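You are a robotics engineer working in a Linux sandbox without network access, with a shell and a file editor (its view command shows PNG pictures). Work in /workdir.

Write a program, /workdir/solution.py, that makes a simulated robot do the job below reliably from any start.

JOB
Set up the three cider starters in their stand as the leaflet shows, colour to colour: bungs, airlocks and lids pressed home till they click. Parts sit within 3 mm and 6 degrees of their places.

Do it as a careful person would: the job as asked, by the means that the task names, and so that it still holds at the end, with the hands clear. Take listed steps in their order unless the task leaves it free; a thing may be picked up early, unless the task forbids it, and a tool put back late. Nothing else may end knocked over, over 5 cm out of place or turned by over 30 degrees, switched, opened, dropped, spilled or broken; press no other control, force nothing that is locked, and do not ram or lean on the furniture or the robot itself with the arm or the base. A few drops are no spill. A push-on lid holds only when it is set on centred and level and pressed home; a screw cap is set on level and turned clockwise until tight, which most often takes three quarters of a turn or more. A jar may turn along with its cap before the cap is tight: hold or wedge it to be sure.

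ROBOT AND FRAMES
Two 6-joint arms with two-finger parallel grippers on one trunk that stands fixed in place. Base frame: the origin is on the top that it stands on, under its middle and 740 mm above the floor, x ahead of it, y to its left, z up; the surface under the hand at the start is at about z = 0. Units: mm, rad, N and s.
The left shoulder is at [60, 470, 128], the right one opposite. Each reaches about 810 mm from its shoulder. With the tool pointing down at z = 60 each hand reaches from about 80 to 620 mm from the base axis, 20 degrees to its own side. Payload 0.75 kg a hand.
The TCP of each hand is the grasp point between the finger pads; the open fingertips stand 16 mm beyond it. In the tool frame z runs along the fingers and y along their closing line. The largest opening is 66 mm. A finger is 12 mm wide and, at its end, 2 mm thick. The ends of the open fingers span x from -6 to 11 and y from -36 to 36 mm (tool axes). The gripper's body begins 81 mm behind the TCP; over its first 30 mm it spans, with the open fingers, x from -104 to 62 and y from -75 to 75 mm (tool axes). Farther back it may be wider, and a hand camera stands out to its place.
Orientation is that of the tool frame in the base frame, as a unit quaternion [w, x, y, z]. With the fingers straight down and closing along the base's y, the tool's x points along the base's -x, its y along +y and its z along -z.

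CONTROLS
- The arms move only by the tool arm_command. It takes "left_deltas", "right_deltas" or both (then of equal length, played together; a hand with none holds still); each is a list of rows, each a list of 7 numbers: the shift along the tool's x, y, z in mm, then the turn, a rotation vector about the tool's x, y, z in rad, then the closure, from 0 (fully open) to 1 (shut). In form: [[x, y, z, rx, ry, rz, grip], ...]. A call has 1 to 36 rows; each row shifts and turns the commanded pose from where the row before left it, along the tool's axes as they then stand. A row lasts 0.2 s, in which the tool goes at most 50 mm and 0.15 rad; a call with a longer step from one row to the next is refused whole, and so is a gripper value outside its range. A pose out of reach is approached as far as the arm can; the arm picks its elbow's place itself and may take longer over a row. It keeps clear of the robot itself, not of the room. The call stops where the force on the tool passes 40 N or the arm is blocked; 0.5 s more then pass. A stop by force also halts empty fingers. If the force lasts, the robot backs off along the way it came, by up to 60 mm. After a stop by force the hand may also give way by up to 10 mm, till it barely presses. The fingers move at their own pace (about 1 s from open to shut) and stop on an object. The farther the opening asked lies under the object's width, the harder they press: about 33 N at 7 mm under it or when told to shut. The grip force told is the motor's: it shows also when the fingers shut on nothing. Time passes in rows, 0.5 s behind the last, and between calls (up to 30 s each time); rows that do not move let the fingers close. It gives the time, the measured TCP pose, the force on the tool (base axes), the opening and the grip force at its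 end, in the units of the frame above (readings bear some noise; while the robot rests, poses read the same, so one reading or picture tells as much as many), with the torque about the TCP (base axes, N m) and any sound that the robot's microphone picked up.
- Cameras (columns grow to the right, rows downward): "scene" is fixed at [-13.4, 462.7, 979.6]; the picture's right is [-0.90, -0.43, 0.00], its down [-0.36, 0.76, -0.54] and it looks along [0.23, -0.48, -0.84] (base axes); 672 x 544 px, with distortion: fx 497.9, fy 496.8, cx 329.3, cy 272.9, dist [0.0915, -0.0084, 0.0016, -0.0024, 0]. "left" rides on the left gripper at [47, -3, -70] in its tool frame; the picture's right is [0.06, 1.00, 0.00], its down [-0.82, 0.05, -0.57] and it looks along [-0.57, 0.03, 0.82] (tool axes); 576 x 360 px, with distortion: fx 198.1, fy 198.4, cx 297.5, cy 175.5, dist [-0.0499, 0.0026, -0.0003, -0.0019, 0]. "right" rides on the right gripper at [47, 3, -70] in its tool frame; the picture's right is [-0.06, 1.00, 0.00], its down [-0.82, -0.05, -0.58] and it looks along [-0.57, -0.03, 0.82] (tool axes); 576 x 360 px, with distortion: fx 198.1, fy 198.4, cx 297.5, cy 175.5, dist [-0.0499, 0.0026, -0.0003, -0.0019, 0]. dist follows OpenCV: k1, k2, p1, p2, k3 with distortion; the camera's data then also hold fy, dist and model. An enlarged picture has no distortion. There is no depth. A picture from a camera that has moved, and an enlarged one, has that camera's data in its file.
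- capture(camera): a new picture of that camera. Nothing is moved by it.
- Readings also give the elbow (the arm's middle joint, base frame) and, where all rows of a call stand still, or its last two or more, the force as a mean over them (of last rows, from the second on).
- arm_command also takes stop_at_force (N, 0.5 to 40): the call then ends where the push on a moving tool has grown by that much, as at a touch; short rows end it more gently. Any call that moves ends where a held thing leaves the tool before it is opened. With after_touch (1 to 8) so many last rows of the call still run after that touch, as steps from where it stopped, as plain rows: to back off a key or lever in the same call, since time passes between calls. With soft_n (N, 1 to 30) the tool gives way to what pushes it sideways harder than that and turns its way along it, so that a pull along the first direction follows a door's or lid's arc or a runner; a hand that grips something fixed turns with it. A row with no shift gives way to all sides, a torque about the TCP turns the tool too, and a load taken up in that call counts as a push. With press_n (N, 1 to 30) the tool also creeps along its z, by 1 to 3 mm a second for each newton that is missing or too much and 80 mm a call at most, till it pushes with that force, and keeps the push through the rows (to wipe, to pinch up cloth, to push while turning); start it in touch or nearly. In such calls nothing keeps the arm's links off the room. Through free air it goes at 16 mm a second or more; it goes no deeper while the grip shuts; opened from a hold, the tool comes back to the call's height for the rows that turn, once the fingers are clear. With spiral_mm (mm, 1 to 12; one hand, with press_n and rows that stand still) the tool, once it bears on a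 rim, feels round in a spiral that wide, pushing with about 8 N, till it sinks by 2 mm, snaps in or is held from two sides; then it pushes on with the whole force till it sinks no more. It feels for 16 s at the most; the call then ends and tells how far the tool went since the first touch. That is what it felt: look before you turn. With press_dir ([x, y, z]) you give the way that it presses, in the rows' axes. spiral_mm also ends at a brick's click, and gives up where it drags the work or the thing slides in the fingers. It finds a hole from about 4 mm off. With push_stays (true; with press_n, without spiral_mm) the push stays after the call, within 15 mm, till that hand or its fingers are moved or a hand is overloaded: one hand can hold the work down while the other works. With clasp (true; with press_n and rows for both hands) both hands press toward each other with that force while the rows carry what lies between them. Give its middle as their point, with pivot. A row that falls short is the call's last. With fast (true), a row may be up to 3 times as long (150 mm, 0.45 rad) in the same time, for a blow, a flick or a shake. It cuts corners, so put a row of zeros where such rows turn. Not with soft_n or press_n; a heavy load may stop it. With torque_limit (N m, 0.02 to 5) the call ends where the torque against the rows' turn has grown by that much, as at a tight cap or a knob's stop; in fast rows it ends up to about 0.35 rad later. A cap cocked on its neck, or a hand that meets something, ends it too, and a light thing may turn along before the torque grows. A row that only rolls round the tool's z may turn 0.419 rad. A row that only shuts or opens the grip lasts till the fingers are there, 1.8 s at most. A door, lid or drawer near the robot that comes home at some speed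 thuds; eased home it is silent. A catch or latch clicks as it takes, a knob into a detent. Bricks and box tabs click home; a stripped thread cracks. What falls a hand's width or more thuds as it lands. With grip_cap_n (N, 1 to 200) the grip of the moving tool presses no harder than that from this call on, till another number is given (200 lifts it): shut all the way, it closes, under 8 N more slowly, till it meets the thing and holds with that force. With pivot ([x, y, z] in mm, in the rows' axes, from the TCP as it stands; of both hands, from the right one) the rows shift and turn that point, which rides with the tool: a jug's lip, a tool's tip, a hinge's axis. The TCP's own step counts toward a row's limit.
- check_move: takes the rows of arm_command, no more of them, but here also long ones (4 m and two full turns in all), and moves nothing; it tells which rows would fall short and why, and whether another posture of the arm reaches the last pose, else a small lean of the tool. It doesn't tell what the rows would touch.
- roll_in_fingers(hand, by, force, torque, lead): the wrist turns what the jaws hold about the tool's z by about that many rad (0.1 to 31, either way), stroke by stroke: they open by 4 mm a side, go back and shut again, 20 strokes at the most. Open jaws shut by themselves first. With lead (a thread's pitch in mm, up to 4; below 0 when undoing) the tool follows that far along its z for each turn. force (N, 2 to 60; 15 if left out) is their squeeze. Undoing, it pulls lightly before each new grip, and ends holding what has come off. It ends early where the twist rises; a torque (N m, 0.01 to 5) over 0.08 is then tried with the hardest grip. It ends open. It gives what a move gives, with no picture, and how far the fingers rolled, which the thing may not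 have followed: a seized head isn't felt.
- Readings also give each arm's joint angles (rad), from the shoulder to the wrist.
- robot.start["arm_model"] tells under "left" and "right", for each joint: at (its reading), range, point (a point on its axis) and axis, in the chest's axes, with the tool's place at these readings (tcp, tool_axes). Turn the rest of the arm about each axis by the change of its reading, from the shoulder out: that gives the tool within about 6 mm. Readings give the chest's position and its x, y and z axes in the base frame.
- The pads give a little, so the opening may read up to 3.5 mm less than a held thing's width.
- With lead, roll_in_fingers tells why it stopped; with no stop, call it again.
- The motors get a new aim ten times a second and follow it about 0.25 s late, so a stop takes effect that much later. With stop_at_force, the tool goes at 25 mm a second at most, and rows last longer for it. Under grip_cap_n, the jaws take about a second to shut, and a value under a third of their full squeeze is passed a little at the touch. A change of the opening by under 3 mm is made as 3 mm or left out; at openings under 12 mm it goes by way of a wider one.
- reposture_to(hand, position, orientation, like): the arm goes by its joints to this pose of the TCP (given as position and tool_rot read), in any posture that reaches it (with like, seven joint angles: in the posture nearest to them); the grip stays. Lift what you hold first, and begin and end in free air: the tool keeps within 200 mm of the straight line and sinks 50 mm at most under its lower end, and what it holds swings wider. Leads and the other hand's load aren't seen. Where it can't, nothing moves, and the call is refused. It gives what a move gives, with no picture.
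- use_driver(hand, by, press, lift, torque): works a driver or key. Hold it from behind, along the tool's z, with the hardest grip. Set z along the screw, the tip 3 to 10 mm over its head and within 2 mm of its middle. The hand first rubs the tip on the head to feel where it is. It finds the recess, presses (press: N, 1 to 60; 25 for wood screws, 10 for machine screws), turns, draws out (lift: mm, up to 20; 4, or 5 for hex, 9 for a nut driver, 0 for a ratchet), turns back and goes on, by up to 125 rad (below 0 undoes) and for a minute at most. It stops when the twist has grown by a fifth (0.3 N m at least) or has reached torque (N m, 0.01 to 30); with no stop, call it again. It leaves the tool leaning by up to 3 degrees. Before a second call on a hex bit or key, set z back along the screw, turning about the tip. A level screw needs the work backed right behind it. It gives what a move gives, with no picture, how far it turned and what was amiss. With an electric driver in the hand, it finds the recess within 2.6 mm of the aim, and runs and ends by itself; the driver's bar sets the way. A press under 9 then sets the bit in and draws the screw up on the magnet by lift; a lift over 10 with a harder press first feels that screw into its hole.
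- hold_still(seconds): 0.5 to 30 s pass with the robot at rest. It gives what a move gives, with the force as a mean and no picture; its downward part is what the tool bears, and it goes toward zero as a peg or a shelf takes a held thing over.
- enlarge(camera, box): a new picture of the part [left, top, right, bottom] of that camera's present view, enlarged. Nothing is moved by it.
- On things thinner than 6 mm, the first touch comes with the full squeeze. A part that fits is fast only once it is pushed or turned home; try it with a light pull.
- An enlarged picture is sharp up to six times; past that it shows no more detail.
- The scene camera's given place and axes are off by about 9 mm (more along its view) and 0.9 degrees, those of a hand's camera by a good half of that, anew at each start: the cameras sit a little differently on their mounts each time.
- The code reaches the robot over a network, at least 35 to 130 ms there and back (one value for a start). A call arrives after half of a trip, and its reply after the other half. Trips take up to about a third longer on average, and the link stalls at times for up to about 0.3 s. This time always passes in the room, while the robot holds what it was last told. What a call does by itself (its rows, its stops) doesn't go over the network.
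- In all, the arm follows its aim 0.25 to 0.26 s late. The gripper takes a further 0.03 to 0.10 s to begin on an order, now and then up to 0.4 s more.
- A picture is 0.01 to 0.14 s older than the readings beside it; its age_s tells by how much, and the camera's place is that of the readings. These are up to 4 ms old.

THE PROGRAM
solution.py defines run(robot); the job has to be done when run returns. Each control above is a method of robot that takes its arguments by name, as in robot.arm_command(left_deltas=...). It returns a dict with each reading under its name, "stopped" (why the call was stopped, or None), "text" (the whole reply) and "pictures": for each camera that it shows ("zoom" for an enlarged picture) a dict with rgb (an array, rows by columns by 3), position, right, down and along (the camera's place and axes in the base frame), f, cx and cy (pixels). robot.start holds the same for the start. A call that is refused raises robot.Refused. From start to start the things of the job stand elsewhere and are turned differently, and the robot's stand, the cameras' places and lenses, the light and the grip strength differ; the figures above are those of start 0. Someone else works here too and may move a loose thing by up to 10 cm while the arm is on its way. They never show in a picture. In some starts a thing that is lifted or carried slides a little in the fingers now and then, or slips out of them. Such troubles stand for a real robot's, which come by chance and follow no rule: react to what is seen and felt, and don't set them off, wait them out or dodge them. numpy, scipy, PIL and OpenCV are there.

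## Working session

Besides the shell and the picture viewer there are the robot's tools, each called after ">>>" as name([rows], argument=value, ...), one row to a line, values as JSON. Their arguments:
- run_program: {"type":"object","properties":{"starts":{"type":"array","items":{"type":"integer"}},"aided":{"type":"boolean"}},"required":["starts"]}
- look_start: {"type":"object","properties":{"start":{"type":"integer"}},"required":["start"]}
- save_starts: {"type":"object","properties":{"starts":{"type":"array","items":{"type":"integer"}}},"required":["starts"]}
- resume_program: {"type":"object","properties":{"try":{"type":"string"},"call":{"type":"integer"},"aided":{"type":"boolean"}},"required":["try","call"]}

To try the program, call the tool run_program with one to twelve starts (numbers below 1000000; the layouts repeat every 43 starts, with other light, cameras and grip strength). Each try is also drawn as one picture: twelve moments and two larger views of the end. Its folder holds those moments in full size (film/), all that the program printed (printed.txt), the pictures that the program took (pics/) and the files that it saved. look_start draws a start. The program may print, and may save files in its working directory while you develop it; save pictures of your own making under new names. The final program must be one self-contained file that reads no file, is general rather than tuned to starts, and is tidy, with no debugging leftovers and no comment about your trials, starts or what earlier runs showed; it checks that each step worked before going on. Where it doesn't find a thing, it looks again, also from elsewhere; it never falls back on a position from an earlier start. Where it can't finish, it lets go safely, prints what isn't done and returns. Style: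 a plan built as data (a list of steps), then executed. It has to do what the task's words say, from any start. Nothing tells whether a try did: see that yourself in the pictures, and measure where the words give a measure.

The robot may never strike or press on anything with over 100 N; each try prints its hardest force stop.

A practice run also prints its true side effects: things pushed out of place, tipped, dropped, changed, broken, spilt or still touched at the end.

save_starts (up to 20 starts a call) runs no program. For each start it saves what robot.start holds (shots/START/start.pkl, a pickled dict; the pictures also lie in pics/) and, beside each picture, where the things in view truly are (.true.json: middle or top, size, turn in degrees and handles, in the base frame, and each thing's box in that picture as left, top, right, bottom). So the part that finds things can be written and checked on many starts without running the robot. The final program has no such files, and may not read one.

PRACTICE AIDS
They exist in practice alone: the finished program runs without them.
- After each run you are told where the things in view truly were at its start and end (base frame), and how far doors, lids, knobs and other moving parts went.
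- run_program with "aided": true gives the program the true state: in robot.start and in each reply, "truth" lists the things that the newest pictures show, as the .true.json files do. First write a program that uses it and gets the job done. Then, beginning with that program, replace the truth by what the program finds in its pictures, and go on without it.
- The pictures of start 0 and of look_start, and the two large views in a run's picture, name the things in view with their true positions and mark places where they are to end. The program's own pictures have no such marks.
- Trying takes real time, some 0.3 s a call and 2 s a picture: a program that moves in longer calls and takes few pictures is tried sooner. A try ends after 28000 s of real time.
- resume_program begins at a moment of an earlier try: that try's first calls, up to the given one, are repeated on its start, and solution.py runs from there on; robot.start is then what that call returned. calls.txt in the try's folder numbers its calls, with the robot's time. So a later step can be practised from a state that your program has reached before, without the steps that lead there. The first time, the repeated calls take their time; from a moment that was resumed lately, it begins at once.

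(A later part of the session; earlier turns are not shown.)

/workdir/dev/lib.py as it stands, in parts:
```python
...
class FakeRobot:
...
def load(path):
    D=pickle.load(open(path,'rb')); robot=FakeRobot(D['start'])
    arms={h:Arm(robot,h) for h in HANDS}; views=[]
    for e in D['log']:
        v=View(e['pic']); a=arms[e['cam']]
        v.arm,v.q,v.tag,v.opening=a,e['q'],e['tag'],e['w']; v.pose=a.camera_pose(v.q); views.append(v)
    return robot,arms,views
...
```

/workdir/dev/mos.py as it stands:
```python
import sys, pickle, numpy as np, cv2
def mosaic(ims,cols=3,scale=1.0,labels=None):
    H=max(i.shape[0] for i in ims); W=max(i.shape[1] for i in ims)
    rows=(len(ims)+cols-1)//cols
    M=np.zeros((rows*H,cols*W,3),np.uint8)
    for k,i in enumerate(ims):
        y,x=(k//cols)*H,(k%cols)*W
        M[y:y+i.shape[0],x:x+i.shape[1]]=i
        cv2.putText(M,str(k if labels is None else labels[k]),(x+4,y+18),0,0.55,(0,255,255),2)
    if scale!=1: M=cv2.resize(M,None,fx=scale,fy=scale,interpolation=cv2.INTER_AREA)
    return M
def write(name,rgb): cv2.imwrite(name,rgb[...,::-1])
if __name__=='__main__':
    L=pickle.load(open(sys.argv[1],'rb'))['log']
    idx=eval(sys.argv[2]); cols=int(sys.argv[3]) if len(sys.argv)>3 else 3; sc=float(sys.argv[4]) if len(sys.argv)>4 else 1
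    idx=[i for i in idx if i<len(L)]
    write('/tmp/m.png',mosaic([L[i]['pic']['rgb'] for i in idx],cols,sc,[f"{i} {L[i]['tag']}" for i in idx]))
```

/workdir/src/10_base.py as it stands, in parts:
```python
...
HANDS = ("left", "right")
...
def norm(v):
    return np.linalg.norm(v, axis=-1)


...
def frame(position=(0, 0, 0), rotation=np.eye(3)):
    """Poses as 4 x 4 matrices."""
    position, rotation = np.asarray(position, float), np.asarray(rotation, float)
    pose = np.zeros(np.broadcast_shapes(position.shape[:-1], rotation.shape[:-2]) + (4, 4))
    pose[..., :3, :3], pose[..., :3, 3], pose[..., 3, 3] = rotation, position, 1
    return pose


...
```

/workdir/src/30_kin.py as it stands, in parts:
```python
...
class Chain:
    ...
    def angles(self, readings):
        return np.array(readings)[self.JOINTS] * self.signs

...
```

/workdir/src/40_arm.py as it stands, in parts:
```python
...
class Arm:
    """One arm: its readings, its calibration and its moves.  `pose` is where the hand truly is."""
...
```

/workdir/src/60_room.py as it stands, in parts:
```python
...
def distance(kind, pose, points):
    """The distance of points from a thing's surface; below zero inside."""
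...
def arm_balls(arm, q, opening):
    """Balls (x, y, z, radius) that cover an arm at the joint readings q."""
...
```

```bash
cd /workdir && export OMP_NUM_THREADS=1 OPENBLAS_NUM_THREADS=1; python3 - <<'E'
exec(open('/workdir/dev/lib.py').read())
good=[]
for run in sorted(glob.glob('/workdir/runs/0[12][089]_start*')):
    try: D=pickle.load(open(run+'/log.pkl','rb')); L=D['log']; arms={h:Arm(FakeRobot(D['start']),h) for h in HANDS}
    except Exception: continue
    for i,e in enumerate(L):
        if e.get('name')!='arm_command': continue
        h='left' if 'left_deltas' in e['args'] else 'right'; a=arms[h]; r=e['reply']; q=a.chain.angles(r[h+'_joint angles'])
        pts,rad=arm_balls(a,q,r[h+'_gripper_width']); pts,rad=pts[:-7],rad[:-7]
        rr=norm((pts-a.chain.shoulder)[:,:2])-rad; bad=[r[k] for k in r if 'out of reach' in k]
        d=distance('base',frame(a.chain.shoulder*[1,1,0]),pts)-rad; k=np.argmin(d)
        row=(round(d[k],1),run[14:],i+1,q.round(2),k-90,'r %.0f z %.0f'%(rr[k],pts[k,2]),'minr %.0f'%rr.min())
        if bad: print('BAD',*row,bad[0][:70])
        else: good.append(row)
seen=set()
for g in sorted(good,key=lambda g:g[0])[:400]:
    if (g[1],g[2]//30) not in seen and len(seen)<14: seen.add((g[1],g[2]//30)); print(*g)
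E
```

```text
BAD 10.0 019_start1 435 [-0.04 -0.26  2.59  0.51  1.25  0.66] 7 r 86 z 150 minr 86 row 2 (row 2: the arm would meet the robot's body; short by 6.0 mm and
BAD 9.8 019_start1 436 [-0.04 -0.25  2.59  0.51  1.25  0.66] 7 r 86 z 149 minr 86 row 1 (row 1: the arm would meet the robot's body; short by 5.0 mm and
BAD 9.2 019_start1 437 [-0.04 -0.25  2.59  0.51  1.25  0.66] 7 r 85 z 149 minr 85 row 1 (row 1: the arm would meet the robot's body; short by 5.0 mm and
BAD 9.2 019_start1 438 [-0.04 -0.25  2.59  0.51  1.25  0.66] 7 r 85 z 149 minr 85 row 1 (row 1: the arm would meet the robot's body; short by 6.0 mm and
BAD 9.2 019_start1 439 [-0.04 -0.25  2.59  0.51  1.25  0.66] 7 r 85 z 149 minr 85 row 1 (row 1: the arm would meet the robot's body; short by 6.0 mm and
BAD 8.8 019_start1 442 [-0.04 -0.25  2.59  0.51  1.25  0.66] 7 r 85 z 148 minr 85 row 1 (row 1: the arm would meet the robot's body; short by 10.0 mm an
BAD 8.9 019_start1 443 [-0.04 -0.25  2.59  0.51  1.25  0.66] 7 r 85 z 148 minr 85 row 1 (row 1: the arm would meet the robot's body; short by 10.0 mm an
BAD 8.9 019_start1 444 [-0.04 -0.25  2.59  0.51  1.25  0.66] 7 r 85 z 148 minr 85 row 1 (row 1: the arm would meet the robot's body; short by 8.0 mm and
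BAD 8.9 019_start1 445 [-0.04 -0.25  2.59  0.51  1.25  0.66] 7 r 85 z 148 minr 85 row 1 (row 1: the arm would meet the robot's body; short by 8.0 mm and
BAD 8.9 019_start1 446 [-0.04 -0.25  2.59  0.51  1.25  0.66] 7 r 85 z 148 minr 85 row 1 (row 1: the arm would meet the robot's body; short by 8.0 mm and
BAD 8.9 019_start1 447 [-0.04 -0.25  2.59  0.51  1.25  0.66] 7 r 85 z 148 minr 85 row 1 (row 1: the arm would meet the robot's body; short by 8.0 mm and
BAD 5.4 019_start1 459 [ 0.09 -0.36  2.61  0.41  1.17  0.84] 7 r 81 z 155 minr 81 row 2 (row 2: the arm would meet the robot's body; short by 4.0 mm and
BAD 5.5 019_start1 460 [ 0.09 -0.36  2.61  0.41  1.17  0.84] 7 r 81 z 155 minr 81 row 1 (row 1: the arm would meet the robot's body; short by 6.0 mm and
BAD 5.5 019_start1 461 [ 0.09 -0.36  2.61  0.41  1.17  0.84] 7 r 81 z 155 minr 81 row 1 (row 1: the arm would meet the robot's body; short by 6.0 mm and
BAD 4.9 019_start1 462 [ 0.09 -0.36  2.61  0.41  1.17  0.84] 7 r 80 z 155 minr 80 row 1 (row 1: the arm would meet the robot's body; short by 6.0 mm and
BAD 4.9 019_start1 463 [ 0.09 -0.36  2.61  0.41  1.17  0.84] 7 r 80 z 155 minr 80 row 1 (row 1: the arm would meet the robot's body; short by 6.0 mm and
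BAD 5.0 019_start1 466 [ 0.09 -0.36  2.61  0.41  1.17  0.84] 7 r 81 z 155 minr 81 row 1 (row 1: the arm would meet the robot's body; short by 10.0 mm an
BAD 4.7 019_start1 467 [ 0.09 -0.36  2.61  0.41  1.17  0.84] 7 r 80 z 154 minr 80 row 1 (row 1: the arm would meet the robot's body; short by 11.0 mm an
BAD 4.7 019_start1 468 [ 0.09 -0.36  2.61  0.41  1.17  0.84] 7 r 80 z 154 minr 80 row 1 (row 1: the arm would meet the robot's body; short by 9.0 mm and
BAD 4.9 019_start1 469 [ 0.09 -0.36  2.61  0.41  1.16  0.84] 7 r 80 z 154 minr 80 row 1 (row 1: the arm would meet the robot's body; short by 8.0 mm and
BAD 4.9 019_start1 470 [ 0.09 -0.36  2.61  0.41  1.16  0.84] 7 r 80 z 154 minr 80 row 1 (row 1: the arm would meet the robot's body; short by 8.0 mm and
BAD 4.9 019_start1 471 [ 0.09 -0.36  2.61  0.41  1.16  0.84] 7 r 80 z 154 minr 80 row 1 (row 1: the arm would meet the robot's body; short by 8.0 mm and
BAD 5.8 019_start1 484 [ 0.09 -0.36  2.62 -2.72 -1.13 -2.3 ] 7 r 82 z 150 minr 82 row 3 (row 3: the arm would meet the robot's body; short by 9.0 mm and
BAD 5.8 019_start1 485 [ 0.09 -0.36  2.62 -2.72 -1.13 -2.3 ] 7 r 82 z 150 minr 82 row 1 (row 1: the arm would meet the robot's body; short by 8.0 mm and
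BAD 5.6 019_start1 486 [ 0.09 -0.36  2.62 -2.72 -1.13 -2.3 ] 7 r 82 z 150 minr 82 row 1 (row 1: the arm would meet the robot's body; short by 8.0 mm and
BAD 5.7 019_start1 487 [ 0.09 -0.36  2.62 -2.72 -1.13 -2.3 ] 7 r 82 z 150 minr 82 row 1 (row 1: the arm would meet the robot's body; short by 8.0 mm and
BAD 5.7 019_start1 488 [ 0.09 -0.36  2.62 -2.72 -1.13 -2.3 ] 7 r 82 z 150 minr 82 row 1 (row 1: the arm would meet the robot's body; short by 8.0 mm and
BAD 5.7 019_start1 491 [ 0.09 -0.36  2.62 -2.72 -1.13 -2.3 ] 7 r 82 z 150 minr 82 row 1 (row 1: the arm would meet the robot's body; short by 10.0 mm an
BAD 5.2 019_start1 492 [ 0.09 -0.36  2.62 -2.72 -1.13 -2.3 ] 7 r 81 z 149 minr 81 row 1 (row 1: the arm would meet the robot's body; short by 10.0 mm an
BAD 5.2 019_start1 493 [ 0.09 -0.36  2.62 -2.72 -1.13 -2.3 ] 7 r 81 z 149 minr 81 row 1 (row 1: the arm would meet the robot's body; short by 8.0 mm and
BAD 5.2 019_start1 494 [ 0.09 -0.36  2.62 -2.72 -1.13 -2.3 ] 7 r 81 z 149 minr 81 row 1 (row 1: the arm would meet the robot's body; short by 7.0 mm and
BAD 5.2 019_start1 495 [ 0.09 -0.36  2.62 -2.72 -1.13 -2.3 ] 7 r 81 z 149 minr 81 row 1 (row 1: the arm would meet the robot's body; short by 7.0 mm and
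BAD 5.2 019_start1 496 [ 0.09 -0.36  2.62 -2.72 -1.13 -2.3 ] 7 r 81 z 149 minr 81 row 1 (row 1: the arm would meet the robot's body; short by 8.0 mm and
BAD 11.8 019_start1 509 [-0.04 -0.24  2.59  0.51  1.24  0.65] 7 r 88 z 147 minr 88 row 3 (row 3: the arm would meet the robot's body; short by 9.0 mm and
BAD 11.1 019_start1 510 [-0.04 -0.24  2.59  0.51  1.24  0.65] 7 r 87 z 146 minr 87 row 1 (row 1: the arm would meet the robot's body; short by 4.0 mm and
BAD 11.1 019_start1 511 [-0.04 -0.24  2.59  0.51  1.24  0.65] 7 r 87 z 146 minr 87 row 1 (row 1: the arm would meet the robot's body; short by 9.0 mm and
BAD 11.1 019_start1 512 [-0.04 -0.24  2.59  0.51  1.24  0.65] 7 r 87 z 146 minr 87 row 1 (row 1: the arm would meet the robot's body; short by 9.0 mm and
BAD 10.5 019_start1 513 [-0.04 -0.24  2.59  0.51  1.24  0.65] 7 r 87 z 146 minr 87 row 1 (row 1: the arm would meet the robot's body; short by 9.0 mm and
BAD 10.8 019_start1 516 [-0.04 -0.24  2.59  0.51  1.24  0.65] 7 r 87 z 145 minr 87 row 1 (row 1: the arm would meet the robot's body; short by 10.0 mm an
BAD 10.8 019_start1 517 [-0.04 -0.24  2.59  0.51  1.24  0.65] 7 r 87 z 145 minr 87 row 1 (row 1: the arm would meet the robot's body; short by 10.0 mm an
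BAD 10.8 019_start1 518 [-0.04 -0.24  2.59  0.51  1.24  0.65] 7 r 87 z 145 minr 87 row 1 (row 1: the arm would meet the robot's body; short by 7.0 mm and
BAD 10.2 019_start1 519 [-0.04 -0.24  2.59  0.51  1.24  0.65] 7 r 86 z 145 minr 86 row 1 (row 1: the arm would meet the robot's body; short by 8.0 mm and
BAD 10.2 019_start1 520 [-0.04 -0.24  2.59  0.51  1.24  0.65] 7 r 86 z 145 minr 86 row 1 (row 1: the arm would meet the robot's body; short by 8.0 mm and
BAD 10.2 019_start1 521 [-0.04 -0.24  2.59  0.51  1.24  0.65] 7 r 86 z 145 minr 86 row 1 (row 1: the arm would meet the robot's body; short by 8.0 mm and
BAD 12.7 019_start1 534 [-0.04 -0.22  2.59 -2.63 -1.21 -2.51] 7 r 89 z 141 minr 89 row 3 (row 3: the arm would meet the robot's body; short by 8.0 mm and
BAD 12.7 019_start1 535 [-0.04 -0.22  2.59 -2.63 -1.21 -2.51] 7 r 89 z 141 minr 89 row 1 (row 1: the arm would meet the robot's body; short by 7.0 mm and
BAD 12.9 019_start1 536 [-0.04 -0.22  2.59 -2.63 -1.21 -2.51] 7 r 89 z 140 minr 89 row 1 (row 1: the arm would meet the robot's body; short by 5.0 mm and
BAD 12.6 019_start1 537 [-0.04 -0.22  2.6  -2.63 -1.21 -2.51] 7 r 89 z 140 minr 89 row 1 (row 1: the arm would meet the robot's body; short by 7.0 mm and
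BAD 12.6 019_start1 538 [-0.04 -0.22  2.6  -2.63 -1.21 -2.51] 7 r 89 z 140 minr 89 row 1 (row 1: the arm would meet the robot's body; short by 7.0 mm and
BAD 12.8 019_start1 541 [-0.04 -0.22  2.6  -2.63 -1.2  -2.51] 7 r 89 z 140 minr 89 row 1 (row 1: the arm would meet the robot's body; short by 8.0 mm and
BAD 12.8 019_start1 542 [-0.04 -0.22  2.6  -2.62 -1.2  -2.51] 7 r 89 z 140 minr 89 row 1 (row 1: the arm would meet the robot's body; short by 12.0 mm an
BAD 12.3 019_start1 543 [-0.04 -0.22  2.6  -2.62 -1.2  -2.51] 7 r 88 z 140 minr 88 row 1 (row 1: the arm would meet the robot's body; short by 7.0 mm and
BAD 12.3 019_start1 544 [-0.04 -0.22  2.6  -2.62 -1.2  -2.51] 7 r 88 z 140 minr 88 row 1 (row 1: the arm would meet the robot's body; short by 7.0 mm and
BAD 12.3 019_start1 545 [-0.04 -0.22  2.6  -2.62 -1.2  -2.51] 7 r 88 z 140 minr 88 row 1 (row 1: the arm would meet the robot's body; short by 7.0 mm and
BAD 12.3 019_start1 546 [-0.04 -0.22  2.6  -2.62 -1.2  -2.51] 7 r 88 z 140 minr 88 row 1 (row 1: the arm would meet the robot's body; short by 7.0 mm and
BAD 10.7 019_start1 559 [-0.04 -0.24  2.59  0.51  1.24  0.65] 7 r 87 z 147 minr 87 row 3 (row 3: the arm would meet the robot's body; short by 8.0 mm and
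BAD 9.9 019_start1 560 [-0.04 -0.24  2.59  0.51  1.24  0.65] 7 r 86 z 146 minr 86 row 1 (row 1: the arm would meet the robot's body; short by 4.0 mm and
BAD 9.9 019_start1 561 [-0.04 -0.24  2.59  0.51  1.24  0.65] 7 r 86 z 146 minr 86 row 1 (row 1: the arm would meet the robot's body; short by 5.0 mm and
BAD 9.9 019_start1 562 [-0.04 -0.24  2.59  0.51  1.24  0.65] 7 r 86 z 146 minr 86 row 1 (row 1: the arm would meet the robot's body; short by 4.0 mm and
BAD 9.6 019_start1 563 [-0.04 -0.24  2.6   0.51  1.24  0.65] 7 r 86 z 146 minr 86 row 1 (row 1: the arm would meet the robot's body; short by 4.0 mm and
BAD 9.8 019_start1 566 [-0.04 -0.24  2.6   0.51  1.24  0.64] 7 r 86 z 145 minr 86 row 1 (row 1: the arm would meet the robot's body; short by 10.0 mm an
BAD 9.8 019_start1 567 [-0.04 -0.24  2.6   0.51  1.24  0.64] 7 r 86 z 145 minr 86 row 1 (row 1: the arm would meet the robot's body; short by 10.0 mm an
BAD 9.8 019_start1 568 [-0.04 -0.24  2.6   0.51  1.24  0.64] 7 r 86 z 145 minr 86 row 1 (row 1: the arm would meet the robot's body; short by 8.0 mm and
BAD 9.8 019_start1 569 [-0.04 -0.24  2.6   0.51  1.24  0.64] 7 r 86 z 145 minr 86 row 1 (row 1: the arm would meet the robot's body; short by 8.0 mm and
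BAD 9.8 019_start1 570 [-0.04 -0.24  2.6   0.51  1.24  0.64] 7 r 86 z 145 minr 86 row 1 (row 1: the arm would meet the robot's body; short by 7.0 mm and
BAD 9.8 019_start1 571 [-0.04 -0.24  2.6   0.51  1.24  0.64] 7 r 86 z 145 minr 86 row 1 (row 1: the arm would meet the robot's body; short by 8.0 mm and
BAD 16.3 020_start0 725 [ 0.91 -0.37  2.58  0.03  1.12 -2.55] 20 r 80 z 180 minr 80 row 3 (row 3: the arm would meet the robot's body; short by 10.0 mm an
BAD 11.3 020_start1 542 [-0.04 -0.23  2.59  0.51  1.24  0.64] 7 r 87 z 145 minr 87 row 3 (row 3: the arm would meet the robot's body; short by 8.0 mm and
BAD 12.1 020_start1 553 [-0.04 -0.23  2.59 -2.63 -1.21 -2.5 ] 7 r 88 z 142 minr 88 row 3 (row 3: the arm would meet the robot's body; short by 7.0 mm and
BAD 11.4 020_start1 564 [-0.04 -0.24  2.58  0.51  1.25  0.65] 7 r 87 z 148 minr 87 row 2 (row 2: the arm would meet the robot's body; short by 3.0 mm and
-1.8 019_start3 215 [-1.35 -0.52  2.73  0.01  0.94 -0.09] 16 r 74 z 109 minr 74
1.4 019_start3 207 [-1.33 -0.63  2.62  0.01  1.16 -0.08] 16 r 77 z 155 minr 77
4.3 019_start1 475 [ 0.09 -0.36  2.61  0.42  1.16  0.84] 7 r 80 z 154 minr 80
4.8 019_start1 500 [ 0.1  -0.35  2.62 -2.72 -1.13 -2.31] 7 r 81 z 149 minr 81
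8.9 019_start1 449 [-0.04 -0.24  2.6   0.51  1.25  0.65] 7 r 85 z 147 minr 85
9.8 019_start1 564 [-0.04 -0.24  2.6   0.51  1.24  0.64] 7 r 86 z 145 minr 86
9.9 019_start1 572 [-0.05 -0.24  2.6   0.51  1.24  0.64] 7 r 86 z 145 minr 86
10.3 019_start1 522 [-0.04 -0.23  2.59  0.51  1.24  0.64] 7 r 86 z 144 minr 86
10.7 020_start1 544 [-0.04 -0.23  2.59  0.51  1.24  0.64] 7 r 87 z 145 minr 87
11.1 020_start13 233 [-0.23 -0.39  2.59  0.02  1.19  0.01] 14 r 87 z 138 minr 87
12.9 020_start13 240 [-0.22 -0.3   2.63  0.02  1.06  0.01] 14 r 89 z 112 minr 89
13.5 020_start0 730 [ 1.06 -0.53  2.62 -0.11  1.09  0.03] 16 r 90 z 141 minr 90
13.7 020_start1 539 [-0.04 -0.28  2.56  0.5   1.3   0.68] 7 r 88 z 160 minr 88
14.2 018_start14 345 [-1.3  -0.15  2.55  0.25  1.14 -2.7 ] -72 r 126 z 19 minr 102
```

```bash
cd /workdir && wc -l src/*.py && cat build.sh
```

```text
  142 src/10_base.py
  491 src/20_vision.py
   65 src/30_kin.py
  227 src/40_arm.py
   72 src/50_calib.py
   64 src/60_room.py
  305 src/70_world.py
  224 src/80_plan.py
  364 src/90_job.py
 1954 total
#!/bin/bash
# ./build.sh -> final; ./build.sh dev/x.py -> with dev recorder and x.py
cd /workdir; if [ $# -gt 0 ]; then cat src/*.py dev/rec.py "$@" > solution.py; else cat src/*.py > solution.py; fi
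python3 -m py_compile solution.py && rm -rf __pycache__
```

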